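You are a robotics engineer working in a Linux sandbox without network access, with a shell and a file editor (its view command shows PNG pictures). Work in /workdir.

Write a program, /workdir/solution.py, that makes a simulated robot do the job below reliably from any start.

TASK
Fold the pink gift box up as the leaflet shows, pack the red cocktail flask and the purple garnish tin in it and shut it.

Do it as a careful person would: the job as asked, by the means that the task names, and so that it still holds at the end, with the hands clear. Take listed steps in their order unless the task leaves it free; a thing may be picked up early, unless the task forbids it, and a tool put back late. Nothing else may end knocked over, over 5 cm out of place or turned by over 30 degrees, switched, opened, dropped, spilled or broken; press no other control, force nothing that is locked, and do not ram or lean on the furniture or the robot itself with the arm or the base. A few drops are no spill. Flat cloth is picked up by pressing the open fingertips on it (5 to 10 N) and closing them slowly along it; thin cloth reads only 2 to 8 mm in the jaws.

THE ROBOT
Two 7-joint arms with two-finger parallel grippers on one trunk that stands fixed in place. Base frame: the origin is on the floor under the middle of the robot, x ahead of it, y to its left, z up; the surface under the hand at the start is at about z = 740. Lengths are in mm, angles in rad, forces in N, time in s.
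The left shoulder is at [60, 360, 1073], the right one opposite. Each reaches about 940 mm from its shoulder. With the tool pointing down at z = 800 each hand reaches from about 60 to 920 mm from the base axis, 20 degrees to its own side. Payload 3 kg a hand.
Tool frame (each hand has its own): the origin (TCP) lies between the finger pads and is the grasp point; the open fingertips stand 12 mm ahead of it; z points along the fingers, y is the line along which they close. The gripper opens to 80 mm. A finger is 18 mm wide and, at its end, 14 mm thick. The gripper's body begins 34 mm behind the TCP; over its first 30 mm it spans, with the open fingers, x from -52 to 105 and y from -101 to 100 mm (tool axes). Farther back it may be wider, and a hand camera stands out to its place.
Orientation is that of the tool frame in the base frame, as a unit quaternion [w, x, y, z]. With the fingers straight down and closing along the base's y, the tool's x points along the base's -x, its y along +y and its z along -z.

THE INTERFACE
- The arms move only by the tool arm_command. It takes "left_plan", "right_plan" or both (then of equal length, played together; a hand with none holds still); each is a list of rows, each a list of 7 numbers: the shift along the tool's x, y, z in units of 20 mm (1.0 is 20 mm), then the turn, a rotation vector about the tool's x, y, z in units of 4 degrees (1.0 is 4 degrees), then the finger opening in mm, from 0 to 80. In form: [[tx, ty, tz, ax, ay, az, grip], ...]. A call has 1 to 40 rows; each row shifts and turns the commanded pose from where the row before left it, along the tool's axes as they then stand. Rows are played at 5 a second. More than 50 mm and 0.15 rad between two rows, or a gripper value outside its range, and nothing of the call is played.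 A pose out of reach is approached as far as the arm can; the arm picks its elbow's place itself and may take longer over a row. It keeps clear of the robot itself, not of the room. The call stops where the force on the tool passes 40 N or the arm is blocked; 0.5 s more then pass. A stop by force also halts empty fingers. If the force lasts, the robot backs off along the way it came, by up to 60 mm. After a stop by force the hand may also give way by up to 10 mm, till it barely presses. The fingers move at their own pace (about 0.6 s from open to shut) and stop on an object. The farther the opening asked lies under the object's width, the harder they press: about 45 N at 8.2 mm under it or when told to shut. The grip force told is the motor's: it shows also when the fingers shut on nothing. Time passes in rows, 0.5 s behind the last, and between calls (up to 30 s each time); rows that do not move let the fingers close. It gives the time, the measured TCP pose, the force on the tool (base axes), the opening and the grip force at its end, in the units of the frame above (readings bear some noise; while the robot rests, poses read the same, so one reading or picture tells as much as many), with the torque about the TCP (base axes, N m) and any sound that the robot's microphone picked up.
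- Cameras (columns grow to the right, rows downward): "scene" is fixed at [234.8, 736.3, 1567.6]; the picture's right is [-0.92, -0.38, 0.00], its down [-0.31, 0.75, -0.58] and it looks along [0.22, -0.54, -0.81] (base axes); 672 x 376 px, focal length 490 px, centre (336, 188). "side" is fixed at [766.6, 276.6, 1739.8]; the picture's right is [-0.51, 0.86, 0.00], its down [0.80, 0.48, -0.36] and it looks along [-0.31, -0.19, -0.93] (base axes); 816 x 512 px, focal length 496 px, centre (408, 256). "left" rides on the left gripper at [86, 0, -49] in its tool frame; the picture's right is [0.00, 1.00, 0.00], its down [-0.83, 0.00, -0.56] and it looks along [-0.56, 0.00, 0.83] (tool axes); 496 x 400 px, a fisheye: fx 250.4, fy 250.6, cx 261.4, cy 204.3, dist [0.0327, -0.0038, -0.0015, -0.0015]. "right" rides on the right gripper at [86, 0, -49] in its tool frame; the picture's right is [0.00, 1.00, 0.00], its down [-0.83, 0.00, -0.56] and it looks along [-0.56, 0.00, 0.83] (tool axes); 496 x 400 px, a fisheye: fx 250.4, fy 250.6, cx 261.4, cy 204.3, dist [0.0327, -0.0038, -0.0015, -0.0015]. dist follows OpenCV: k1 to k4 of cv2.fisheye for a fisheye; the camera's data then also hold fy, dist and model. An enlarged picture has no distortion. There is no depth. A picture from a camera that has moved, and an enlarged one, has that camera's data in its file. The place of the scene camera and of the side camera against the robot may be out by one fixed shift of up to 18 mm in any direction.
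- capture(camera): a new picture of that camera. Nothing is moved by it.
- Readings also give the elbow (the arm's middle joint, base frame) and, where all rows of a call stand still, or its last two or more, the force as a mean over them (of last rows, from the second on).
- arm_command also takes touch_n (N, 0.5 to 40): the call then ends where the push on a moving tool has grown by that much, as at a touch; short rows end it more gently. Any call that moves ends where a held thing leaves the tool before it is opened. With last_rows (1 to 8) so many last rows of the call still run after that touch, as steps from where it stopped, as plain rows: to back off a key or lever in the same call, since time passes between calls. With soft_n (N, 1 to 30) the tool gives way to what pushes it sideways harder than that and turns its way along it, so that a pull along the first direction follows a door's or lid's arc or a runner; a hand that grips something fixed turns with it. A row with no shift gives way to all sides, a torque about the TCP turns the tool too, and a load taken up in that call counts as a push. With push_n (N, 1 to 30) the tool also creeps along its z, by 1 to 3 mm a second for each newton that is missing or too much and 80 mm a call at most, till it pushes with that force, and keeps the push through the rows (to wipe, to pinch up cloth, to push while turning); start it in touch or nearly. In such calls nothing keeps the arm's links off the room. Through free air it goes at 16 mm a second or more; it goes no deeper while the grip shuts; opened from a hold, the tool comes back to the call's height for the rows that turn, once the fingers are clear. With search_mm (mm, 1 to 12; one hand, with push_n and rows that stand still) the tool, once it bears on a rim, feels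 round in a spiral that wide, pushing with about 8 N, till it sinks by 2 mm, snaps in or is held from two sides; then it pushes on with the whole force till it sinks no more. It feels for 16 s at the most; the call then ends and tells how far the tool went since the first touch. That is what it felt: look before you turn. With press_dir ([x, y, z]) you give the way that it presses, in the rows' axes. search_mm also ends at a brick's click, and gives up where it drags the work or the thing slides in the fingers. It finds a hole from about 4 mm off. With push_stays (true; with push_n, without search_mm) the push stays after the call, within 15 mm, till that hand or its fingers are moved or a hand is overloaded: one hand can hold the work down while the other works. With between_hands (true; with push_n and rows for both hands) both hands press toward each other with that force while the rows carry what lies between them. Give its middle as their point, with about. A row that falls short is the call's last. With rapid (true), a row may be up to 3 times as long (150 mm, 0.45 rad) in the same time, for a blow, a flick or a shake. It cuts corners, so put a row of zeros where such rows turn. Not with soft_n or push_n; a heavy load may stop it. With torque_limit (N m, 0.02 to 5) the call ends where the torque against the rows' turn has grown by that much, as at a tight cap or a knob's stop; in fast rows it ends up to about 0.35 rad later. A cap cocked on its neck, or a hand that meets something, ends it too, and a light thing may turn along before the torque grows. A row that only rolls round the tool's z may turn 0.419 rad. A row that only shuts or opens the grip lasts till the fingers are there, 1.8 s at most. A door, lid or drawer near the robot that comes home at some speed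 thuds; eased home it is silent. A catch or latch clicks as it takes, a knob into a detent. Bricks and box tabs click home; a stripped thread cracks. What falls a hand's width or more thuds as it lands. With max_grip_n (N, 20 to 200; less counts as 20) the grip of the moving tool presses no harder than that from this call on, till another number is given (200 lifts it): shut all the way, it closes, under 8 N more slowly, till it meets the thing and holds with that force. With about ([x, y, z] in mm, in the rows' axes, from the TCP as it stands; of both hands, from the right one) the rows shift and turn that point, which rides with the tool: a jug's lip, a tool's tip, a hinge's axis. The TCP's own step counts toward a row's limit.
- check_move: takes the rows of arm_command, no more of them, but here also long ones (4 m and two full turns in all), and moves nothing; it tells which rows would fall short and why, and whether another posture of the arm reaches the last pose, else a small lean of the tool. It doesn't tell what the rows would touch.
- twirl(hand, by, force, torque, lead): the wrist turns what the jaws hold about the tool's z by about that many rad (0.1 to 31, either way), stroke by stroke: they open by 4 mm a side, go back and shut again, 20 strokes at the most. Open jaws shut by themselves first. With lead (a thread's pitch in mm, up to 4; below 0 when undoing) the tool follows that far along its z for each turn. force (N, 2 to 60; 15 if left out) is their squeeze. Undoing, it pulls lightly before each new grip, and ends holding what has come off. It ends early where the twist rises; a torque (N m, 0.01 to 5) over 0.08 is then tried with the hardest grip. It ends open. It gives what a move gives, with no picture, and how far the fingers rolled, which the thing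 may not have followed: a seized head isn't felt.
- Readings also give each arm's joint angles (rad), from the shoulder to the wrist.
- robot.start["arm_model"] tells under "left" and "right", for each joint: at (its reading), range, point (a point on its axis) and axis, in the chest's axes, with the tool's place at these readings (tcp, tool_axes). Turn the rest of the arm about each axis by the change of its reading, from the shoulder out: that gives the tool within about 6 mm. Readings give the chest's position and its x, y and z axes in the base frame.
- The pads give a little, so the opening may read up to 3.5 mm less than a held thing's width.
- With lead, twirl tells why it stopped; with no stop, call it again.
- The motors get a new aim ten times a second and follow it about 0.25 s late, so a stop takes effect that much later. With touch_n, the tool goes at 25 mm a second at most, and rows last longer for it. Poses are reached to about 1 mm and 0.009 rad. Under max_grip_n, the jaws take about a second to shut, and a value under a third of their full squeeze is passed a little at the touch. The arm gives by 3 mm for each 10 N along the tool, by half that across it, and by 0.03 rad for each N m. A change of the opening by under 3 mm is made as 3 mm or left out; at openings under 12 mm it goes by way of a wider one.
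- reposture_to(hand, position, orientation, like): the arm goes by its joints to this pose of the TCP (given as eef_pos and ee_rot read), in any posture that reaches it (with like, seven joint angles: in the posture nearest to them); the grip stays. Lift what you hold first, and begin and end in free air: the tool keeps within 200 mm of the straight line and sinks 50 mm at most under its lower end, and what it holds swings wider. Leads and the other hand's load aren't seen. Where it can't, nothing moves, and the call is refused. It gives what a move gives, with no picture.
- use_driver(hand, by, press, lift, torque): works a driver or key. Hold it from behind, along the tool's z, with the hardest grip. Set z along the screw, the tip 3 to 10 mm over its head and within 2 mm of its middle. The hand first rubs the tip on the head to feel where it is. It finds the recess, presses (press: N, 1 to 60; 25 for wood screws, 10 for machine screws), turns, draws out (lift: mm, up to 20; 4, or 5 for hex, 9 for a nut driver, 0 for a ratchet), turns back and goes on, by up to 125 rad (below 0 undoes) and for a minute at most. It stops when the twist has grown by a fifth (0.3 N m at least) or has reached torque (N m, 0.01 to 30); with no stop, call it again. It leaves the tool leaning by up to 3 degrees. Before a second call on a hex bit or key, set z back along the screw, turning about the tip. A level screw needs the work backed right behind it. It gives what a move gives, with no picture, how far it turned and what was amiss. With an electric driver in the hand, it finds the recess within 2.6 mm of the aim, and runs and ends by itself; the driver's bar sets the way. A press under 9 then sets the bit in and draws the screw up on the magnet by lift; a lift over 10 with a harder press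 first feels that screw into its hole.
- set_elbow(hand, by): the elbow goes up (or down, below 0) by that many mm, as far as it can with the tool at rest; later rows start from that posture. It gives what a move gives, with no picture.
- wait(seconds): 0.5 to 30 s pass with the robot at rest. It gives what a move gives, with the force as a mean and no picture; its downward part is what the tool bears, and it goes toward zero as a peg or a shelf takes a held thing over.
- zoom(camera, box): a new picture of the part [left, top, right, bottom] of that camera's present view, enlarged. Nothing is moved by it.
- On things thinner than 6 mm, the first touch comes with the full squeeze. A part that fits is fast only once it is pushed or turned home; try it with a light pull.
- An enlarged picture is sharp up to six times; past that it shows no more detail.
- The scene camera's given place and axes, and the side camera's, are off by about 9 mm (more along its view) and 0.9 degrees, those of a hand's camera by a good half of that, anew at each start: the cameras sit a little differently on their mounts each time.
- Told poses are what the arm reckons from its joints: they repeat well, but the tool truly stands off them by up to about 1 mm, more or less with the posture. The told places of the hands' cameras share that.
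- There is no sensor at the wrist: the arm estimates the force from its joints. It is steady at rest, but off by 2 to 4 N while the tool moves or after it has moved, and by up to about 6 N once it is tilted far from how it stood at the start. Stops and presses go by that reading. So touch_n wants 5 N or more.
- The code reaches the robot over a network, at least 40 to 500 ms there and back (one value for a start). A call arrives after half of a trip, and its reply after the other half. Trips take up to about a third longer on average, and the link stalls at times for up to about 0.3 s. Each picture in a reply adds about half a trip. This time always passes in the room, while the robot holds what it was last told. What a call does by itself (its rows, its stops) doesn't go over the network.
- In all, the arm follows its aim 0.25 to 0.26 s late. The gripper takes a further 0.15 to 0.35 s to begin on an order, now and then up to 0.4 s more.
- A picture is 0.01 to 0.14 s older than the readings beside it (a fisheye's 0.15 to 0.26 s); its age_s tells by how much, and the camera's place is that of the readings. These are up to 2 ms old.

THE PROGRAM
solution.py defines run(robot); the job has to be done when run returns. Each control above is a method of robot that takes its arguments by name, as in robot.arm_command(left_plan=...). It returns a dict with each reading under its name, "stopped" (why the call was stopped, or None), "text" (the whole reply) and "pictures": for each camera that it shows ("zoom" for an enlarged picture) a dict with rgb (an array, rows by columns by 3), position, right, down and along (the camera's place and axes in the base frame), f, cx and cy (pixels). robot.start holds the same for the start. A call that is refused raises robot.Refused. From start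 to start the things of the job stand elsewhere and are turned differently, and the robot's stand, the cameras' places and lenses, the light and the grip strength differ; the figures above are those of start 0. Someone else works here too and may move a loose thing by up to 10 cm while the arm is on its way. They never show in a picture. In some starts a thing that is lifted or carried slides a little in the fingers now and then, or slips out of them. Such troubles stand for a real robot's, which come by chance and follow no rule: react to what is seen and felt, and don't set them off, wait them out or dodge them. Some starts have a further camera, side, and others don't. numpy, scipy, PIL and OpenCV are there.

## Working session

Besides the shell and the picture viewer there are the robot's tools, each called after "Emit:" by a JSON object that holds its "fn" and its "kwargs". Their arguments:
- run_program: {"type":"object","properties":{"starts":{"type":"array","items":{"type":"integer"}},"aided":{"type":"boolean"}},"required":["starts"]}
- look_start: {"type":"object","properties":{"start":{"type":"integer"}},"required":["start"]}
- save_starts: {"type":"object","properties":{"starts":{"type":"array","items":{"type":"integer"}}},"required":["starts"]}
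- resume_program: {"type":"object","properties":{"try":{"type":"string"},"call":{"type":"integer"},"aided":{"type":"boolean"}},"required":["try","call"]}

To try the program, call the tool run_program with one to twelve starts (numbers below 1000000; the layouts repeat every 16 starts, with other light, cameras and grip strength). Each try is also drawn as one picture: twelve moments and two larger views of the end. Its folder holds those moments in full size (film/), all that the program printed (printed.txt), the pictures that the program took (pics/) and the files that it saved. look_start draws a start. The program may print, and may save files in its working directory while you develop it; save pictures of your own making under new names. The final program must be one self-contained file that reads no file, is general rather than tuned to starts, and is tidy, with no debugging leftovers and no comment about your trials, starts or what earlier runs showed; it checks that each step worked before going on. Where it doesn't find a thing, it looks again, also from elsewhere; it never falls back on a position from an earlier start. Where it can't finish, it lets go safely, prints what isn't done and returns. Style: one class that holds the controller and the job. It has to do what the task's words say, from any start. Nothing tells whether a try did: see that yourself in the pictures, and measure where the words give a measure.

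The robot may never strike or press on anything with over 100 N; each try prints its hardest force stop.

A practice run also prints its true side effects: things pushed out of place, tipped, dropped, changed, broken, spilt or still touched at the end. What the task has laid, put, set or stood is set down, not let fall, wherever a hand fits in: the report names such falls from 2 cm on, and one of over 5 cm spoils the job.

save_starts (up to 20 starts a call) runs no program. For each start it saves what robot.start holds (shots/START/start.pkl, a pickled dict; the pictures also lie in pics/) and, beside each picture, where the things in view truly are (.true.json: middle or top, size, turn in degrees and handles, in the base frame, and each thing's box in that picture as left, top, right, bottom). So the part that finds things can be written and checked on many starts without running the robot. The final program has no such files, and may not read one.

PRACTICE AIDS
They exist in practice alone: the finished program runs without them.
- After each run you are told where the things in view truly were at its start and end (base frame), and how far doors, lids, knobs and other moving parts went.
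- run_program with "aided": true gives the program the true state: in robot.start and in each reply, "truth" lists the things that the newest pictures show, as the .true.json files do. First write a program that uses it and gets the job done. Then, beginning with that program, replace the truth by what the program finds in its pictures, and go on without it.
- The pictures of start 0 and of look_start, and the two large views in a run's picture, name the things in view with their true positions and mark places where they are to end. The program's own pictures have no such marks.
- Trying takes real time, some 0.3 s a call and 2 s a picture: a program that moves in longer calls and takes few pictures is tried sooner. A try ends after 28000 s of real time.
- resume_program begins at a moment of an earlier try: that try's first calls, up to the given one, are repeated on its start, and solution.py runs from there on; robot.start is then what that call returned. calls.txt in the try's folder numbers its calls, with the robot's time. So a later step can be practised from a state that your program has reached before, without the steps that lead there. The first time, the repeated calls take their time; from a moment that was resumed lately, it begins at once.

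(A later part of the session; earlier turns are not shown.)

Emit:
{"fn": "run_program", "kwargs": {"starts": [16,17,19,23,24,29,30,31], "aided": true}}

```text
start 16: the program ran to its end; ended at 15 s after 13 calls; force stops 0; side effects: none; picture: runs/041_start16/film.png
truly, at the start (base frame, mm): pink gift box middle [458.0, 306.0, 741.0], turned -176.0 degrees; red cocktail flask middle [666.0, -131.0, 749.0], turned -35.0 degrees; pink gift box inside top [458.0, 304.0, 743.0], turned -176.0 degrees; purple garnish tin middle [408.0, -93.0, 748.0], turned 162.0 degrees; pink gift box lid flap middle [481.0, -3.0, 741.0], turned to 0.0 degrees (shut 90.0, open 0.0); pink gift box right side middle [355.0, 298.0, 741.0], turned to -0.0 degrees (shut 90.0, open 0.0); pink gift box left lid wing middle [567.0, 99.0, 741.0], turned to 0.0 degrees (shut 90.0, open 0.0); pink gift box front wall middle [450.0, 414.0, 741.0], turned to -0.0 degrees (shut 90.0, open 0.0); pink gift box back wall middle [466.0, 198.0, 741.0], turned to -0.0 degrees (shut 90.0, open 0.0); pink gift box right front ear middle [348.0, 406.0, 741.0], turned to -0.0 degrees (shut 90.0, open 0.0); pink gift box right back ear middle [364.0, 191.0, 741.0], turned to 0.0 degrees (shut 90.0, open 0.0); pink gift box lid middle [474.0, 95.0, 741.0], turned to 0.0 degrees (shut 90.0, open 0.0); pink gift box wall top middle [448.0, 444.0, 741.0], turned to -0.0 degrees (shut 90.0, open 0.0); pink gift box left side middle [561.0, 314.0, 741.0], turned to -0.0 degrees (shut 90.0, open 0.0); pink gift box inner wall middle [446.0, 473.0, 741.0], turned to -0.0 degrees (shut 90.0, open 0.0); pink gift box left front ear middle [553.0, 421.0, 741.0], turned to -0.0 degrees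 (shut 90.0, open 0.0)
truly, at the end (base frame, mm): pink gift box middle [458.0, 306.0, 741.0], turned -176.0 degrees; red cocktail flask middle [666.0, -131.0, 749.0], turned -35.0 degrees; pink gift box inside top [458.0, 304.0, 743.0], turned -176.0 degrees; purple garnish tin middle [408.0, -93.0, 748.0], turned 162.0 degrees; pink gift box lid middle [474.0, 95.0, 741.0], turned to 0.0 degrees (shut 90.0, open 0.0); pink gift box front wall middle [450.0, 414.0, 741.0], turned to -0.0 degrees (shut 90.0, open 0.0); pink gift box right lid wing middle [382.0, 85.0, 741.0], turned to 0.0 degrees (shut 90.0, open 0.0); pink gift box wall top middle [448.0, 444.0, 741.0], turned to -0.0 degrees (shut 90.0, open 0.0); pink gift box lid flap middle [481.0, -3.0, 741.0], turned to 0.0 degrees (shut 90.0, open 0.0); pink gift box right front ear middle [348.0, 406.0, 741.0], turned to -0.0 degrees (shut 90.0, open 0.0); pink gift box right side middle [355.0, 298.0, 741.0], turned to -0.0 degrees (shut 90.0, open 0.0); pink gift box inner wall middle [446.0, 473.0, 741.0], turned to -0.0 degrees (shut 90.0, open 0.0); pink gift box left lid wing middle [567.0, 99.0, 741.0], turned to 0.0 degrees (shut 90.0, open 0.0); pink gift box back wall middle [466.0, 198.0, 741.0], turned to -0.0 degrees (shut 90.0, open 0.0); pink gift box right back ear middle [364.0, 191.0, 741.0], turned to 0.0 degrees (shut 90.0, open 0.0); pink gift box left front ear middle [553.0, 421.0, 741.0], turned to -0.0 degrees (shut 90.0, open 0.0)
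truly, parts that move: pink gift box lid flap turns from 90 (shut) to 0 (open) degrees: 0 at the start, 0 to 0 on the way, 0 at the end; pink gift box right side turns from 90 (shut) to 0 (open) degrees: -0 at the start, -0 to -0 on the way, -0 at the end; pink gift box left lid wing turns from 90 (shut) to 0 (open) degrees: 0 at the start, 0 to 0 on the way, 0 at the end; pink gift box front wall turns from 90 (shut) to 0 (open) degrees: -0 at the start, -0 to -0 on the way, -0 at the end; pink gift box back wall turns from 90 (shut) to 0 (open) degrees: -0 at the start, -0 to -0 on the way, -0 at the end; pink gift box right front ear turns from 90 (shut) to 0 (open) degrees: -0 at the start, -0 to -0 on the way, -0 at the end; pink gift box right back ear turns from 90 (shut) to 0 (open) degrees: 0 at the start, 0 to 0 on the way, 0 at the end; pink gift box lid turns from 90 (shut) to 0 (open) degrees: 0 at the start, 0 to 0 on the way, 0 at the end

start 17: the program ran to its end; ended at 15 s after 13 calls; force stops 0; side effects: none; picture: runs/041_start17/film.png
truly, at the start (base frame, mm): pink gift box middle [545.0, 201.0, 741.0], turned -163.0 degrees; red cocktail flask middle [483.0, -146.0, 749.0], turned 141.0 degrees; pink gift box inside top [546.0, 199.0, 743.0], turned -163.0 degrees; purple garnish tin middle [730.0, -186.0, 748.0], turned -81.0 degrees; pink gift box lid flap middle [634.0, -96.0, 741.0], turned to 0.0 degrees (shut 90.0, open 0.0); pink gift box wall top middle [506.0, 333.0, 741.0], turned to -0.0 degrees (shut 90.0, open 0.0); pink gift box front wall middle [514.0, 305.0, 741.0], turned to -0.0 degrees (shut 90.0, open 0.0); pink gift box inner wall middle [498.0, 362.0, 741.0], turned to -0.0 degrees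 (shut 90.0, open 0.0); pink gift box right front ear middle [416.0, 275.0, 741.0], turned to -0.0 degrees (shut 90.0, open 0.0); pink gift box right lid wing middle [518.0, -31.0, 741.0], turned to 0.0 degrees (shut 90.0, open 0.0); pink gift box left front ear middle [613.0, 333.0, 741.0], turned to -0.0 degrees (shut 90.0, open 0.0); pink gift box lid middle [606.0, -1.0, 741.0], turned to 0.0 degrees (shut 90.0, open 0.0); pink gift box right side middle [446.0, 172.0, 741.0], turned to -0.0 degrees (shut 90.0, open 0.0); pink gift box left side middle [644.0, 230.0, 741.0], turned to -0.0 degrees (shut 90.0, open 0.0); pink gift box left lid wing middle [695.0, 22.0, 741.0], turned to 0.0 degrees (shut 90.0, open 0.0); pink gift box back wall middle [576.0, 97.0, 741.0], turned to -0.0 degrees (shut 90.0, open 0.0)
truly, at the end (base frame, mm): pink gift box middle [545.0, 201.0, 741.0], turned -163.0 degrees; red cocktail flask middle [483.0, -146.0, 749.0], turned 141.0 degrees; pink gift box inside top [546.0, 199.0, 743.0], turned -163.0 degrees; purple garnish tin middle [730.0, -186.0, 748.0], turned -81.0 degrees; pink gift box lid middle [606.0, -1.0, 741.0], turned to 0.0 degrees (shut 90.0, open 0.0); pink gift box front wall middle [514.0, 305.0, 741.0], turned to -0.0 degrees (shut 90.0, open 0.0); pink gift box right lid wing middle [518.0, -31.0, 741.0], turned to 0.0 degrees (shut 90.0, open 0.0); pink gift box wall top middle [506.0, 333.0, 741.0], turned to -0.0 degrees (shut 90.0, open 0.0); pink gift box right front ear middle [416.0, 275.0, 741.0], turned to -0.0 degrees (shut 90.0, open 0.0); pink gift box lid flap middle [634.0, -96.0, 741.0], turned to 0.0 degrees (shut 90.0, open 0.0); pink gift box right side middle [446.0, 172.0, 741.0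], turned to -0.0 degrees (shut 90.0, open 0.0); pink gift box inner wall middle [498.0, 362.0, 741.0], turned to -0.0 degrees (shut 90.0, open 0.0); pink gift box back wall middle [576.0, 97.0, 741.0], turned to -0.0 degrees (shut 90.0, open 0.0); pink gift box left lid wing middle [695.0, 22.0, 741.0], turned to 0.0 degrees (shut 90.0, open 0.0); pink gift box right back ear middle [477.0, 69.0, 741.0], turned to 0.0 degrees (shut 90.0, open 0.0); pink gift box left front ear middle [613.0, 333.0, 741.0], turned to -0.0 degrees (shut 90.0, open 0.0)
truly, parts that move: pink gift box lid flap turns from 90 (shut) to 0 (open) degrees: 0 at the start, 0 to 0 on the way, 0 at the end; pink gift box wall top turns from 90 (shut) to 0 (open) degrees: -0 at the start, -0 to -0 on the way, -0 at the end; pink gift box front wall turns from 90 (shut) to 0 (open) degrees: -0 at the start, -0 to -0 on the way, -0 at the end; pink gift box inner wall turns from 90 (shut) to 0 (open) degrees: -0 at the start, -0 to -0 on the way, -0 at the end; pink gift box right front ear turns from 90 (shut) to 0 (open) degrees: -0 at the start, -0 to -0 on the way, -0 at the end; pink gift box right lid wing turns from 90 (shut) to 0 (open) degrees: 0 at the start, 0 to 0 on the way, 0 at the end; pink gift box left front ear turns from 90 (shut) to 0 (open) degrees: -0 at the start, -0 to -0 on the way, -0 at the end; pink gift box lid turns from 90 (shut) to 0 (open) degrees: 0 at the start, 0 to 0 on the way, 0 at the end

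start 19: the program ran to its end; ended at 20 s after 13 calls; force stops 0; side effects: none; picture: runs/041_start19/film.png
truly, at the start (base frame, mm): pink gift box middle [649.0, 300.0, 741.0], turned 17.0 degrees; red cocktail flask middle [631.0, -22.0, 749.0], turned 77.0 degrees; pink gift box inside top [649.0, 301.0, 743.0], turned 17.0 degrees; purple garnish tin middle [865.0, 46.0, 748.0], turned 150.0 degrees; pink gift box left back ear middle [519.0, 372.0, 741.0], turned to 0.0 degrees (shut 90.0, open 0.0); pink gift box left lid wing middle [497.0, 477.0, 741.0], turned to 0.0 degrees (shut 90.0, open 0.0); pink gift box back wall middle [617.0, 403.0, 741.0], turned to -0.0 degrees (shut 90.0, open 0.0); pink gift box left side middle [551.0, 269.0, 741.0], turned to -0.0 degrees (shut 90.0, open 0.0); pink gift box lid middle [586.0, 501.0, 741.0], turned to 0.0 degrees (shut 90.0, open 0.0); pink gift box lid flap middle [557.0, 595.0, 741.0], turned to 0.0 degrees (shut 90.0, open 0.0); pink gift box right back ear middle [715.0, 433.0, 741.0], turned to 0.0 degrees (shut 90.0, open 0.0); pink gift box right lid wing middle [673.0, 532.0, 741.0], turned to 0.0 degrees (shut 90.0, open 0.0); pink gift box left front ear middle [583.0, 166.0, 741.0], turned to -0.0 degrees (shut 90.0, open 0.0); pink gift box right side middle [748.0, 331.0, 741.0], turned to -0.0 degrees (shut 90.0, open 0.0); pink gift box front wall middle [682.0, 196.0, 741.0], turned to -0.0 degrees (shut 90.0, open 0.0); pink gift box wall top middle [690.0, 168.0, 741.0], turned to -0.0 degrees (shut 90.0, open 0.0)
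truly, at the end (base frame, mm): pink gift box middle [649.0, 300.0, 741.0], turned 17.0 degrees; red cocktail flask middle [631.0, -22.0, 749.0], turned 77.0 degrees; pink gift box inside top [649.0, 301.0, 743.0], turned 17.0 degrees; purple garnish tin middle [865.0, 46.0, 748.0], turned 150.0 degrees; pink gift box left front ear middle [583.0, 166.0, 741.0], turned to -0.0 degrees (shut 90.0, open 0.0); pink gift box lid middle [586.0, 501.0, 741.0], turned to 0.0 degrees (shut 90.0, open 0.0); pink gift box left lid wing middle [497.0, 477.0, 741.0], turned to 0.0 degrees (shut 90.0, open 0.0); pink gift box lid flap middle [557.0, 595.0, 741.0], turned to 0.0 degrees (shut 90.0, open 0.0); pink gift box left side middle [551.0, 269.0, 741.0], turned to -0.0 degrees (shut 90.0, open 0.0); pink gift box front wall middle [682.0, 196.0, 741.0], turned to -0.0 degrees (shut 90.0, open 0.0); pink gift box right lid wing middle [673.0, 532.0, 741.0], turned to 0.0 degrees (shut 90.0, open 0.0); pink gift box wall top middle [690.0, 168.0, 741.0], turned to -0.0 degrees (shut 90.0, open 0.0); pink gift box back wall middle [617.0, 403.0, 741.0], turned to -0.0 degrees (shut 90.0, open 0.0); pink gift box inner wall middle [699.0, 140.0, 741.0], turned to -0.0 degrees (shut 90.0, open 0.0); pink gift box left back ear middle [519.0, 372.0, 741.0], turned to 0.0 degrees (shut 90.0, open 0.0); pink gift box right back ear middle [715.0, 433.0, 741.0], turned to 0.0 degrees (shut 90.0, open 0.0)
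truly, parts that move: pink gift box left back ear turns from 90 (shut) to 0 (open) degrees: 0 at the start, 0 to 0 on the way, 0 at the end; pink gift box left lid wing turns from 90 (shut) to 0 (open) degrees: 0 at the start, 0 to 0 on the way, 0 at the end; pink gift box back wall turns from 90 (shut) to 0 (open) degrees: -0 at the start, -0 to -0 on the way, -0 at the end; pink gift box left side turns from 90 (shut) to 0 (open) degrees: -0 at the start, -0 to -0 on the way, -0 at the end; pink gift box lid turns from 90 (shut) to 0 (open) degrees: 0 at the start, 0 to 0 on the way, 0 at the end; pink gift box lid flap turns from 90 (shut) to 0 (open) degrees: 0 at the start, 0 to 0 on the way, 0 at the end; pink gift box right back ear turns from 90 (shut) to 0 (open) degrees: 0 at the start, 0 to 0 on the way, 0 at the end; pink gift box right lid wing turns from 90 (shut) to 0 (open) degrees: 0 at the start, 0 to 0 on the way, 0 at the end

start 23: the program ran to its end; ended at 17 s after 13 calls; force stops 0; side effects: none; picture: runs/041_start23/film.png
truly, at the start (base frame, mm): pink gift box middle [638.0, 234.0, 741.0], turned 161.0 degrees; red cocktail flask middle [784.0, -68.0, 749.0], turned -30.0 degrees; pink gift box inside top [638.0, 232.0, 743.0], turned 161.0 degrees; purple garnish tin middle [594.0, -173.0, 748.0], turned -81.0 degrees; pink gift box right side middle [540.0, 266.0, 741.0], turned to -0.0 degrees (shut 90.0, open 0.0); pink gift box right front ear middle [575.0, 368.0, 741.0], turned to -0.0 degrees (shut 90.0, open 0.0); pink gift box front wall middle [673.0, 336.0, 741.0], turned to -0.0 degrees (shut 90.0, open 0.0); pink gift box wall top middle [682.0, 365.0, 741.0], turned to -0.0 degrees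 (shut 90.0, open 0.0); pink gift box lid flap middle [540.0, -60.0, 741.0], turned to 0.0 degrees (shut 90.0, open 0.0); pink gift box inner wall middle [691.0, 393.0, 741.0], turned to -0.0 degrees (shut 90.0, open 0.0); pink gift box right back ear middle [506.0, 164.0, 741.0], turned to 0.0 degrees (shut 90.0, open 0.0); pink gift box back wall middle [604.0, 131.0, 741.0], turned to -0.0 degrees (shut 90.0, open 0.0); pink gift box left lid wing middle [657.0, 1.0, 741.0], turned to 0.0 degrees (shut 90.0, open 0.0); pink gift box left side middle [736.0, 201.0, 741.0], turned to -0.0 degrees (shut 90.0, open 0.0); pink gift box left front ear middle [770.0, 303.0, 741.0], turned to -0.0 degrees (shut 90.0, open 0.0); pink gift box lid middle [571.0, 33.0, 741.0], turned to -0.0 degrees (shut 90.0, open 0.0)
truly, at the end (base frame, mm): pink gift box middle [638.0, 234.0, 741.0], turned 161.0 degrees; red cocktail flask middle [784.0, -68.0, 749.0], turned -30.0 degrees; pink gift box inside top [638.0, 232.0, 743.0], turned 161.0 degrees; purple garnish tin middle [594.0, -173.0, 748.0], turned -81.0 degrees; pink gift box lid middle [571.0, 33.0, 741.0], turned to -0.0 degrees (shut 90.0, open 0.0); pink gift box front wall middle [673.0, 336.0, 741.0], turned to -0.0 degrees (shut 90.0, open 0.0); pink gift box right lid wing middle [482.0, 59.0, 741.0], turned to 0.0 degrees (shut 90.0, open 0.0); pink gift box lid flap middle [540.0, -60.0, 741.0], turned to 0.0 degrees (shut 90.0, open 0.0); pink gift box right side middle [540.0, 266.0, 741.0], turned to -0.0 degrees (shut 90.0, open 0.0); pink gift box wall top middle [682.0, 365.0, 741.0], turned to -0.0 degrees (shut 90.0, open 0.0); pink gift box right front ear middle [575.0, 368.0, 741.0], turned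 to -0.0 degrees (shut 90.0, open 0.0); pink gift box inner wall middle [691.0, 393.0, 741.0], turned to -0.0 degrees (shut 90.0, open 0.0); pink gift box left lid wing middle [657.0, 1.0, 741.0], turned to 0.0 degrees (shut 90.0, open 0.0); pink gift box back wall middle [604.0, 131.0, 741.0], turned to -0.0 degrees (shut 90.0, open 0.0); pink gift box left side middle [736.0, 201.0, 741.0], turned to -0.0 degrees (shut 90.0, open 0.0); pink gift box left front ear middle [770.0, 303.0, 741.0], turned to -0.0 degrees (shut 90.0, open 0.0)
truly, parts that move: pink gift box right side turns from 90 (shut) to 0 (open) degrees: -0 at the start, -0 to -0 on the way, -0 at the end; pink gift box right front ear turns from 90 (shut) to 0 (open) degrees: -0 at the start, -0 to -0 on the way, -0 at the end; pink gift box front wall turns from 90 (shut) to 0 (open) degrees: -0 at the start, -0 to -0 on the way, -0 at the end; pink gift box wall top turns from 90 (shut) to 0 (open) degrees: -0 at the start, -0 to -0 on the way, -0 at the end; pink gift box lid flap turns from 90 (shut) to 0 (open) degrees: 0 at the start, 0 to 0 on the way, 0 at the end; pink gift box inner wall turns from 90 (shut) to 0 (open) degrees: -0 at the start, -0 to -0 on the way, -0 at the end; pink gift box right back ear turns from 90 (shut) to 0 (open) degrees: 0 at the start, 0 to 0 on the way, 0 at the end; pink gift box back wall turns from 90 (shut) to 0 (open) degrees: -0 at the start, -0 to -0 on the way, -0 at the end

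start 24: the program ran to its end; ended at 16 s after 13 calls; force stops 0; side effects: none; picture: runs/041_start24/film.png
truly, at the start (base frame, mm): pink gift box middle [571.0, 160.0, 741.0], turned -150.0 degrees; red cocktail flask middle [535.0, -191.0, 749.0], turned -138.0 degrees; pink gift box inside top [572.0, 158.0, 743.0], turned -150.0 degrees; purple garnish tin middle [853.0, -189.0, 748.0], turned 52.0 degrees; pink gift box front wall middle [516.0, 253.0, 741.0], turned to -0.0 degrees (shut 90.0, open 0.0); pink gift box wall top middle [501.0, 279.0, 741.0], turned to -0.0 degrees (shut 90.0, open 0.0); pink gift box right side middle [482.0, 108.0, 741.0], turned to -0.0 degrees (shut 90.0, open 0.0); pink gift box right front ear middle [428.0, 201.0, 741.0], turned to -0.0 degrees (shut 90.0, open 0.0); pink gift box inner wall middle [486.0, 305.0, 741.0], turned to -0.0 degrees (shut 90.0, open 0.0); pink gift box left side middle [660.0, 212.0, 741.0], turned to -0.0 degrees (shut 90.0, open 0.0); pink gift box left front ear middle [606.0, 305.0, 741.0], turned to -0.0 degrees (shut 90.0, open 0.0); pink gift box back wall middle [625.0, 66.0, 741.0], turned to -0.0 degrees (shut 90.0, open 0.0); pink gift box right back ear middle [536.0, 15.0, 741.0], turned to 0.0 degrees (shut 90.0, open 0.0); pink gift box left back ear middle [714.0, 119.0, 741.0], turned to 0.0 degrees (shut 90.0, open 0.0); pink gift box right lid wing middle [599.0, -72.0, 741.0], turned to 0.0 degrees (shut 90.0, open 0.0); pink gift box lid middle [677.0, -22.0, 741.0], turned to 0.0 degrees (shut 90.0, open 0.0)
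truly, at the end (base frame, mm): pink gift box middle [571.0, 160.0, 741.0], turned -150.0 degrees; red cocktail flask middle [535.0, -191.0, 749.0], turned -138.0 degrees; pink gift box inside top [572.0, 158.0, 743.0], turned -150.0 degrees; purple garnish tin middle [853.0, -189.0, 748.0], turned 52.0 degrees; pink gift box lid middle [677.0, -22.0, 741.0], turned to 0.0 degrees (shut 90.0, open 0.0); pink gift box front wall middle [516.0, 253.0, 741.0], turned to -0.0 degrees (shut 90.0, open 0.0); pink gift box wall top middle [501.0, 279.0, 741.0], turned to -0.0 degrees (shut 90.0, open 0.0); pink gift box right lid wing middle [599.0, -72.0, 741.0], turned to 0.0 degrees (shut 90.0, open 0.0); pink gift box right front ear middle [428.0, 201.0, 741.0], turned to -0.0 degrees (shut 90.0, open 0.0); pink gift box inner wall middle [486.0, 305.0, 741.0], turned to -0.0 degrees (shut 90.0, open 0.0); pink gift box lid flap middle [727.0, -107.0, 741.0], turned to 0.0 degrees (shut 90.0, open 0.0); pink gift box right side middle [482.0, 108.0, 741.0], turned to -0.0 degrees (shut 90.0, open 0.0); pink gift box back wall middle [625.0, 66.0, 741.0], turned to -0.0 degrees (shut 90.0, open 0.0); pink gift box left lid wing middle [759.0, 21.0, 741.0], turned to 0.0 degrees (shut 90.0, open 0.0); pink gift box left front ear middle [606.0, 305.0, 741.0], turned to -0.0 degrees (shut 90.0, open 0.0); pink gift box right back ear middle [536.0, 15.0, 741.0], turned to 0.0 degrees (shut 90.0, open 0.0)
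truly, parts that move: pink gift box front wall turns from 90 (shut) to 0 (open) degrees: -0 at the start, -0 to -0 on the way, -0 at the end; pink gift box wall top turns from 90 (shut) to 0 (open) degrees: -0 at the start, -0 to -0 on the way, -0 at the end; pink gift box right side turns from 90 (shut) to 0 (open) degrees: -0 at the start, -0 to -0 on the way, -0 at the end; pink gift box right front ear turns from 90 (shut) to 0 (open) degrees: -0 at the start, -0 to -0 on the way, -0 at the end; pink gift box inner wall turns from 90 (shut) to 0 (open) degrees: -0 at the start, -0 to -0 on the way, -0 at the end; pink gift box left side turns from 90 (shut) to 0 (open) degrees: -0 at the start, -0 to -0 on the way, -0 at the end; pink gift box left front ear turns from 90 (shut) to 0 (open) degrees: -0 at the start, -0 to -0 on the way, -0 at the end; pink gift box back wall turns from 90 (shut) to 0 (open) degrees: -0 at the start, -0 to -0 on the way, -0 at the end

start 29: the program ran to its end; ended at 14 s after 13 calls; force stops 0; side effects: none; picture: runs/041_start29/film.png
truly, at the start (base frame, mm): pink gift box middle [521.0, 226.0, 741.0], turned 153.0 degrees; red cocktail flask middle [493.0, -211.0, 749.0], turned -21.0 degrees; pink gift box inside top [520.0, 224.0, 743.0], turned 153.0 degrees; purple garnish tin middle [743.0, -183.0, 748.0], turned -46.0 degrees; pink gift box front wall middle [570.0, 323.0, 741.0], turned to -0.0 degrees (shut 90.0, open 0.0); pink gift box wall top middle [583.0, 349.0, 741.0], turned to -0.0 degrees (shut 90.0, open 0.0); pink gift box inner wall middle [596.0, 376.0, 741.0], turned to -0.0 degrees (shut 90.0, open 0.0); pink gift box right front ear middle [477.0, 368.0, 741.0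], turned to -0.0 degrees (shut 90.0, open 0.0); pink gift box left front ear middle [661.0, 276.0, 741.0], turned to -0.0 degrees (shut 90.0, open 0.0); leaflet middle [786.0, 434.0, 873.0], turned -86.0 degrees; pink gift box right side middle [429.0, 272.0, 741.0], turned to -0.0 degrees (shut 90.0, open 0.0); pink gift box left side middle [614.0, 180.0, 741.0], turned to -0.0 degrees (shut 90.0, open 0.0); pink gift box back wall middle [473.0, 129.0, 741.0], turned to -0.0 degrees (shut 90.0, open 0.0); pink gift box right back ear middle [381.0, 176.0, 741.0], turned to 0.0 degrees (shut 90.0, open 0.0); pink gift box left back ear middle [565.0, 83.0, 741.0], turned to 0.0 degrees (shut 90.0, open 0.0); pink gift box left lid wing middle [508.0, -8.0, 741.0], turned to 0.0 degrees (shut 90.0, open 0.0)
truly, at the end (base frame, mm): pink gift box middle [521.0, 226.0, 741.0], turned 153.0 degrees; red cocktail flask middle [493.0, -211.0, 749.0], turned -21.0 degrees; pink gift box inside top [520.0, 224.0, 743.0], turned 153.0 degrees; purple garnish tin middle [743.0, -183.0, 748.0], turned -46.0 degrees; pink gift box lid middle [427.0, 37.0, 741.0], turned to 0.0 degrees (shut 90.0, open 0.0); pink gift box front wall middle [570.0, 323.0, 741.0], turned to -0.0 degrees (shut 90.0, open 0.0); pink gift box lid flap middle [383.0, -51.0, 741.0], turned to 0.0 degrees (shut 90.0, open 0.0); pink gift box right lid wing middle [343.0, 75.0, 741.0], turned to 0.0 degrees (shut 90.0, open 0.0); pink gift box right side middle [429.0, 272.0, 741.0], turned to -0.0 degrees (shut 90.0, open 0.0); pink gift box wall top middle [583.0, 349.0, 741.0], turned to -0.0 degrees (shut 90.0, open 0.0); pink gift box right front ear middle [477.0, 368.0, 741.0], turned to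 -0.0 degrees (shut 90.0, open 0.0); pink gift box left lid wing middle [508.0, -8.0, 741.0], turned to 0.0 degrees (shut 90.0, open 0.0); pink gift box inner wall middle [596.0, 376.0, 741.0], turned to -0.0 degrees (shut 90.0, open 0.0); pink gift box back wall middle [473.0, 129.0, 741.0], turned to -0.0 degrees (shut 90.0, open 0.0); pink gift box left side middle [614.0, 180.0, 741.0], turned to -0.0 degrees (shut 90.0, open 0.0); pink gift box left front ear middle [661.0, 276.0, 741.0], turned to -0.0 degrees (shut 90.0, open 0.0)
truly, parts that move: pink gift box front wall turns from 90 (shut) to 0 (open) degrees: -0 at the start, -0 to -0 on the way, -0 at the end; pink gift box wall top turns from 90 (shut) to 0 (open) degrees: -0 at the start, -0 to -0 on the way, -0 at the end; pink gift box inner wall turns from 90 (shut) to 0 (open) degrees: -0 at the start, -0 to -0 on the way, -0 at the end; pink gift box right front ear turns from 90 (shut) to 0 (open) degrees: -0 at the start, -0 to -0 on the way, -0 at the end; pink gift box left front ear turns from 90 (shut) to 0 (open) degrees: -0 at the start, -0 to -0 on the way, -0 at the end; pink gift box right side turns from 90 (shut) to 0 (open) degrees: -0 at the start, -0 to -0 on the way, -0 at the end; pink gift box left side turns from 90 (shut) to 0 (open) degrees: -0 at the start, -0 to -0 on the way, -0 at the end; pink gift box back wall turns from 90 (shut) to 0 (open) degrees: -0 at the start, -0 to -0 on the way, -0 at the end

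start 30: the program ran to its end; ended at 15 s after 13 calls; force stops 0; side effects: none; picture: runs/041_start30/film.png
truly, at the start (base frame, mm): pink gift box middle [606.0, 106.0, 741.0], turned 161.0 degrees; red cocktail flask middle [597.0, -326.0, 749.0], turned 54.0 degrees; pink gift box inside top [606.0, 105.0, 743.0], turned 161.0 degrees; purple garnish tin middle [832.0, -369.0, 748.0], turned 38.0 degrees; pink gift box right side middle [508.0, 139.0, 741.0], turned to -0.0 degrees (shut 90.0, open 0.0); pink gift box right back ear middle [474.0, 37.0, 741.0], turned to 0.0 degrees (shut 90.0, open 0.0); pink gift box back wall middle [571.0, 4.0, 741.0], turned to -0.0 degrees (shut 90.0, open 0.0); pink gift box right front ear middle [543.0, 241.0, 741.0], turned to -0.0 degrees (shut 90.0, open 0.0); pink gift box front wall middle [641.0, 209.0, 741.0], turned to -0.0 degrees (shut 90.0, open 0.0); pink gift box right lid wing middle [450.0, -67.0, 741.0], turned to 0.0 degrees (shut 90.0, open 0.0); pink gift box left side middle [704.0, 73.0, 741.0], turned to -0.0 degrees (shut 90.0, open 0.0); pink gift box wall top middle [650.0, 237.0, 741.0], turned to -0.0 degrees (shut 90.0, open 0.0); pink gift box lid middle [538.0, -94.0, 741.0], turned to 0.0 degrees (shut 90.0, open 0.0); pink gift box left back ear middle [669.0, -29.0, 741.0], turned to 0.0 degrees (shut 90.0, open 0.0); pink gift box inner wall middle [660.0, 265.0, 741.0], turned to -0.0 degrees (shut 90.0, open 0.0); pink gift box left front ear middle [738.0, 175.0, 741.0], turned to -0.0 degrees (shut 90.0, open 0.0)
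truly, at the end (base frame, mm): pink gift box middle [606.0, 106.0, 741.0], turned 161.0 degrees; red cocktail flask middle [597.0, -326.0, 749.0], turned 54.0 degrees; pink gift box inside top [606.0, 105.0, 743.0], turned 161.0 degrees; purple garnish tin middle [832.0, -369.0, 748.0], turned 38.0 degrees; pink gift box lid middle [538.0, -94.0, 741.0], turned to 0.0 degrees (shut 90.0, open 0.0); pink gift box front wall middle [641.0, 209.0, 741.0], turned to -0.0 degrees (shut 90.0, open 0.0); pink gift box right lid wing middle [450.0, -67.0, 741.0], turned to 0.0 degrees (shut 90.0, open 0.0); pink gift box lid flap middle [507.0, -187.0, 741.0], turned to 0.0 degrees (shut 90.0, open 0.0); pink gift box right side middle [508.0, 139.0, 741.0], turned to -0.0 degrees (shut 90.0, open 0.0); pink gift box wall top middle [650.0, 237.0, 741.0], turned to -0.0 degrees (shut 90.0, open 0.0); pink gift box right front ear middle [543.0, 241.0, 741.0], turned to -0.0 degrees (shut 90.0, open 0.0); pink gift box inner wall middle [660.0, 265.0, 741.0], turned to -0.0 degrees (shut 90.0, open 0.0); pink gift box left lid wing middle [625.0, -127.0, 741.0], turned to 0.0 degrees (shut 90.0, open 0.0); pink gift box back wall middle [571.0, 4.0, 741.0], turned to -0.0 degrees (shut 90.0, open 0.0); pink gift box left side middle [704.0, 73.0, 741.0], turned to -0.0 degrees (shut 90.0, open 0.0); pink gift box left front ear middle [738.0, 175.0, 741.0], turned to -0.0 degrees (shut 90.0, open 0.0)
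truly, parts that move: pink gift box right side turns from 90 (shut) to 0 (open) degrees: -0 at the start, -0 to -0 on the way, -0 at the end; pink gift box right back ear turns from 90 (shut) to 0 (open) degrees: 0 at the start, 0 to 0 on the way, 0 at the end; pink gift box back wall turns from 90 (shut) to 0 (open) degrees: -0 at the start, -0 to -0 on the way, -0 at the end; pink gift box right front ear turns from 90 (shut) to 0 (open) degrees: -0 at the start, -0 to -0 on the way, -0 at the end; pink gift box front wall turns from 90 (shut) to 0 (open) degrees: -0 at the start, -0 to -0 on the way, -0 at the end; pink gift box right lid wing turns from 90 (shut) to 0 (open) degrees: 0 at the start, 0 to 0 on the way, 0 at the end; pink gift box left side turns from 90 (shut) to 0 (open) degrees: -0 at the start, -0 to -0 on the way, -0 at the end; pink gift box wall top turns from 90 (shut) to 0 (open) degrees: -0 at the start, -0 to -0 on the way, -0 at the end

start 31: the program ran to its end; ended at 19 s after 13 calls; force stops 0; side effects: none; picture: runs/041_start31/film.png
truly, at the start (base frame, mm): pink gift box middle [686.0, 156.0, 741.0], turned 11.0 degrees; red cocktail flask middle [829.0, -237.0, 749.0], turned 148.0 degrees; pink gift box inside top [686.0, 158.0, 743.0], turned 11.0 degrees; purple garnish tin middle [604.0, -243.0, 748.0], turned -164.0 degrees; pink gift box left side middle [585.0, 136.0, 741.0], turned to -0.0 degrees (shut 90.0, open 0.0); pink gift box left back ear middle [564.0, 241.0, 741.0], turned to 0.0 degrees (shut 90.0, open 0.0); pink gift box back wall middle [665.0, 262.0, 741.0], turned to -0.0 degrees (shut 90.0, open 0.0); pink gift box left front ear middle [607.0, 30.0, 741.0],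 turned to -0.0 degrees (shut 90.0, open 0.0); pink gift box front wall middle [708.0, 50.0, 741.0], turned to -0.0 degrees (shut 90.0, open 0.0); pink gift box left lid wing middle [553.0, 348.0, 741.0], turned to 0.0 degrees (shut 90.0, open 0.0); pink gift box wall top middle [714.0, 21.0, 741.0], turned to -0.0 degrees (shut 90.0, open 0.0); pink gift box lid middle [644.0, 363.0, 741.0], turned to 0.0 degrees (shut 90.0, open 0.0); pink gift box right side middle [788.0, 177.0, 741.0], turned to -0.0 degrees (shut 90.0, open 0.0); pink gift box right back ear middle [766.0, 282.0, 741.0], turned to 0.0 degrees (shut 90.0, open 0.0); pink gift box inner wall middle [720.0, -8.0, 741.0], turned to -0.0 degrees (shut 90.0, open 0.0); pink gift box right front ear middle [809.0, 71.0, 741.0], turned to -0.0 degrees (shut 90.0, open 0.0)
truly, at the end (base frame, mm): pink gift box middle [686.0, 156.0, 741.0], turned 11.0 degrees; red cocktail flask middle [829.0, -237.0, 749.0], turned 148.0 degrees; pink gift box inside top [686.0, 158.0, 743.0], turned 11.0 degrees; purple garnish tin middle [604.0, -243.0, 748.0], turned -164.0 degrees; pink gift box lid middle [644.0, 363.0, 741.0], turned to 0.0 degrees (shut 90.0, open 0.0); pink gift box left front ear middle [607.0, 30.0, 741.0], turned to -0.0 degrees (shut 90.0, open 0.0); pink gift box left lid wing middle [553.0, 348.0, 741.0], turned to 0.0 degrees (shut 90.0, open 0.0); pink gift box front wall middle [708.0, 50.0, 741.0], turned to -0.0 degrees (shut 90.0, open 0.0); pink gift box lid flap middle [625.0, 460.0, 741.0], turned to 0.0 degrees (shut 90.0, open 0.0); pink gift box left side middle [585.0, 136.0, 741.0], turned to -0.0 degrees (shut 90.0, open 0.0); pink gift box wall top middle [714.0,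 21.0, 741.0], turned to -0.0 degrees (shut 90.0, open 0.0); pink gift box inner wall middle [720.0, -8.0, 741.0], turned to -0.0 degrees (shut 90.0, open 0.0); pink gift box right lid wing middle [734.0, 385.0, 741.0], turned to 0.0 degrees (shut 90.0, open 0.0); pink gift box back wall middle [665.0, 262.0, 741.0], turned to -0.0 degrees (shut 90.0, open 0.0); pink gift box left back ear middle [564.0, 241.0, 741.0], turned to 0.0 degrees (shut 90.0, open 0.0); pink gift box right front ear middle [809.0, 71.0, 741.0], turned to -0.0 degrees (shut 90.0, open 0.0)
truly, parts that move: pink gift box left side turns from 90 (shut) to 0 (open) degrees: -0 at the start, -0 to -0 on the way, -0 at the end; pink gift box left back ear turns from 90 (shut) to 0 (open) degrees: 0 at the start, 0 to 0 on the way, 0 at the end; pink gift box back wall turns from 90 (shut) to 0 (open) degrees: -0 at the start, -0 to -0 on the way, -0 at the end; pink gift box left front ear turns from 90 (shut) to 0 (open) degrees: -0 at the start, -0 to -0 on the way, -0 at the end; pink gift box front wall turns from 90 (shut) to 0 (open) degrees: -0 at the start, -0 to -0 on the way, -0 at the end; pink gift box left lid wing turns from 90 (shut) to 0 (open) degrees: 0 at the start, 0 to 0 on the way, 0 at the end; pink gift box wall top turns from 90 (shut) to 0 (open) degrees: -0 at the start, -0 to -0 on the way, -0 at the end; pink gift box lid turns from 90 (shut) to 0 (open) degrees: 0 at the start, 0 to 0 on the way, 0 at the end
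```

```bash
cd /workdir; ls -d runs/04*; for d in runs/04[1-9]*; do cat $d/log.txt; stat -c %y $d/log.txt $d/solution.py; done
```

```text
runs/040_start10
runs/041_start16
runs/041_start17
runs/041_start19
runs/041_start23
runs/041_start24
runs/041_start29
runs/041_start30
runs/041_start31
[458.2 306.  740. ] 94.30206894801734
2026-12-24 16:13:35.421688846 +0000
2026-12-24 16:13:05.293393037 +0000
[545.4 201.  740. ] 106.5509113746557
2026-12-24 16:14:19.227518888 +0000
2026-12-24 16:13:50.414754110 +0000
[649.1 299.8 740. ] -72.59434033043915
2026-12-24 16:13:43.102973960 +0000
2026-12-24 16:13:05.798021788 +0000
[638.2 233.6 740. ] 71.46487473484848
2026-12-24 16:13:39.487088634 +0000
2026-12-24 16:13:06.939963914 +0000
[570.9 159.9 740. ] 120.40638849313478
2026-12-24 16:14:17.724749684 +0000
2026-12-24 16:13:50.237323538 +0000
[521.3 225.7 740. ] 63.49415312229966
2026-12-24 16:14:12.763615435 +0000
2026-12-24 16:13:46.423580615 +0000
[606.1 106.4 740. ] 71.3895921338617
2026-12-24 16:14:14.964595709 +0000
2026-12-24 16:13:47.275726225 +0000
[686.3 156.2 740. ] -78.46221877416895
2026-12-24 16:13:41.825733507 +0000
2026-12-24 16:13:06.739046221 +0000
```

```bash
cd /workdir
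ls runs/041_start16/pics; cat runs/041_start16/pics/003_left.json; python3 - <<'E'
import cv2,glob,numpy as np
rows=[]
for s in (16,19,24,29):
    f=sorted(glob.glob(f'runs/041_start{s}/pics/*left.png')+glob.glob(f'runs/041_start{s}/pics/*right.png'))
    f=[x for x in f if '000_' not in x]
    rows.append(np.hstack([cv2.resize(cv2.imread(f[i]),(372,300),interpolation=cv2.INTER_AREA) for i in (0,1,2,7)]))
cv2.imwrite('dev/a.png',np.vstack(rows))
E
```

```text
000_left.json
000_left.png
000_right.json
000_right.png
000_scene.json
000_scene.png
000_side.json
000_side.png
001_scene.json
001_scene.png
003_left.json
003_left.png
004_right.json
004_right.png
007_left.json
007_left.png
008_right.json
008_right.png
010_left.json
010_left.png
011_right.json
011_right.png
014_left.json
014_left.png
015_right.json
015_right.png
{"position": [338.1, 365.6, 1018.5], "right": [0.0036, 1.0, 0.0006], "down": [0.8273, -0.0033, 0.5618], "along": [0.5618, -0.0015, -0.8273], "f": 250.4, "cx": 261.4, "cy": 204.3, "fy": 250.6, "dist": [0.0327, -0.0038, -0.0015, -0.0015], "model": "fisheye", "age_s": 0.244}
```

View /workdir/dev/a.png

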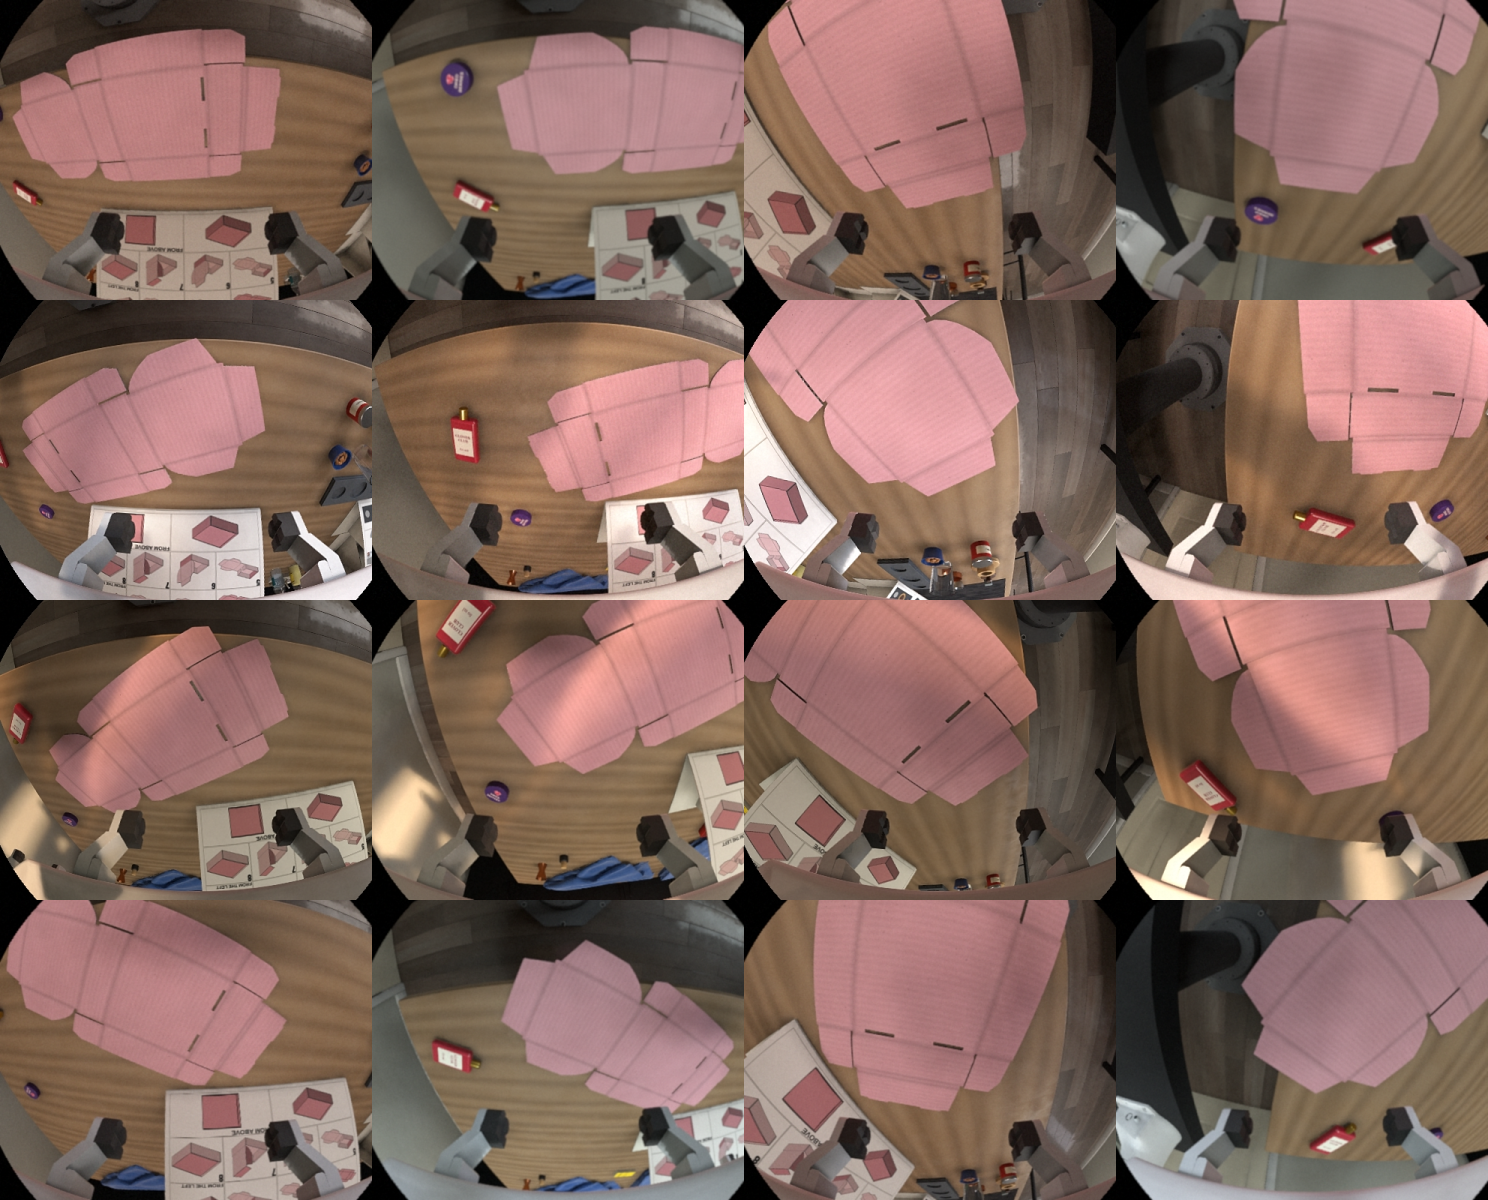

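```bash
cd /workdir; ls runs/0{25,30,31,35}_start10/pics | grep png | tr '\n' ' '; python3 - <<'E'
import cv2,glob,numpy as np
fs=[sorted(glob.glob('runs/030_start10/pics/*left.png'))[-1],'runs/036_start10/pics/231_right.png','runs/040_start10/pics/317_right.png','runs/040_start10/pics/342_left.png']
top=[];bot=[]
for f in fs:
    im=cv2.imread(f); top.append(im); g=cv2.GaussianBlur(im.astype(np.float32),(0,0),.8); m=(g[...,0]+g[...,2]-2*g[...,1])/(g.mean(2)+10)
    bot.append(cv2.cvtColor(np.clip(m*350+50,0,255).astype(np.uint8),cv2.COLOR_GRAY2BGR))
cv2.imwrite('dev/a.png',np.vstack([np.hstack(top),np.hstack(bot)]))
E
```

```text
034_left.png 035_left.png 056_right.png 074_left.png 080_right.png 108_left.png 131_left.png 132_left.png 133_left.png 174_left.png 188_zoom.png 
```

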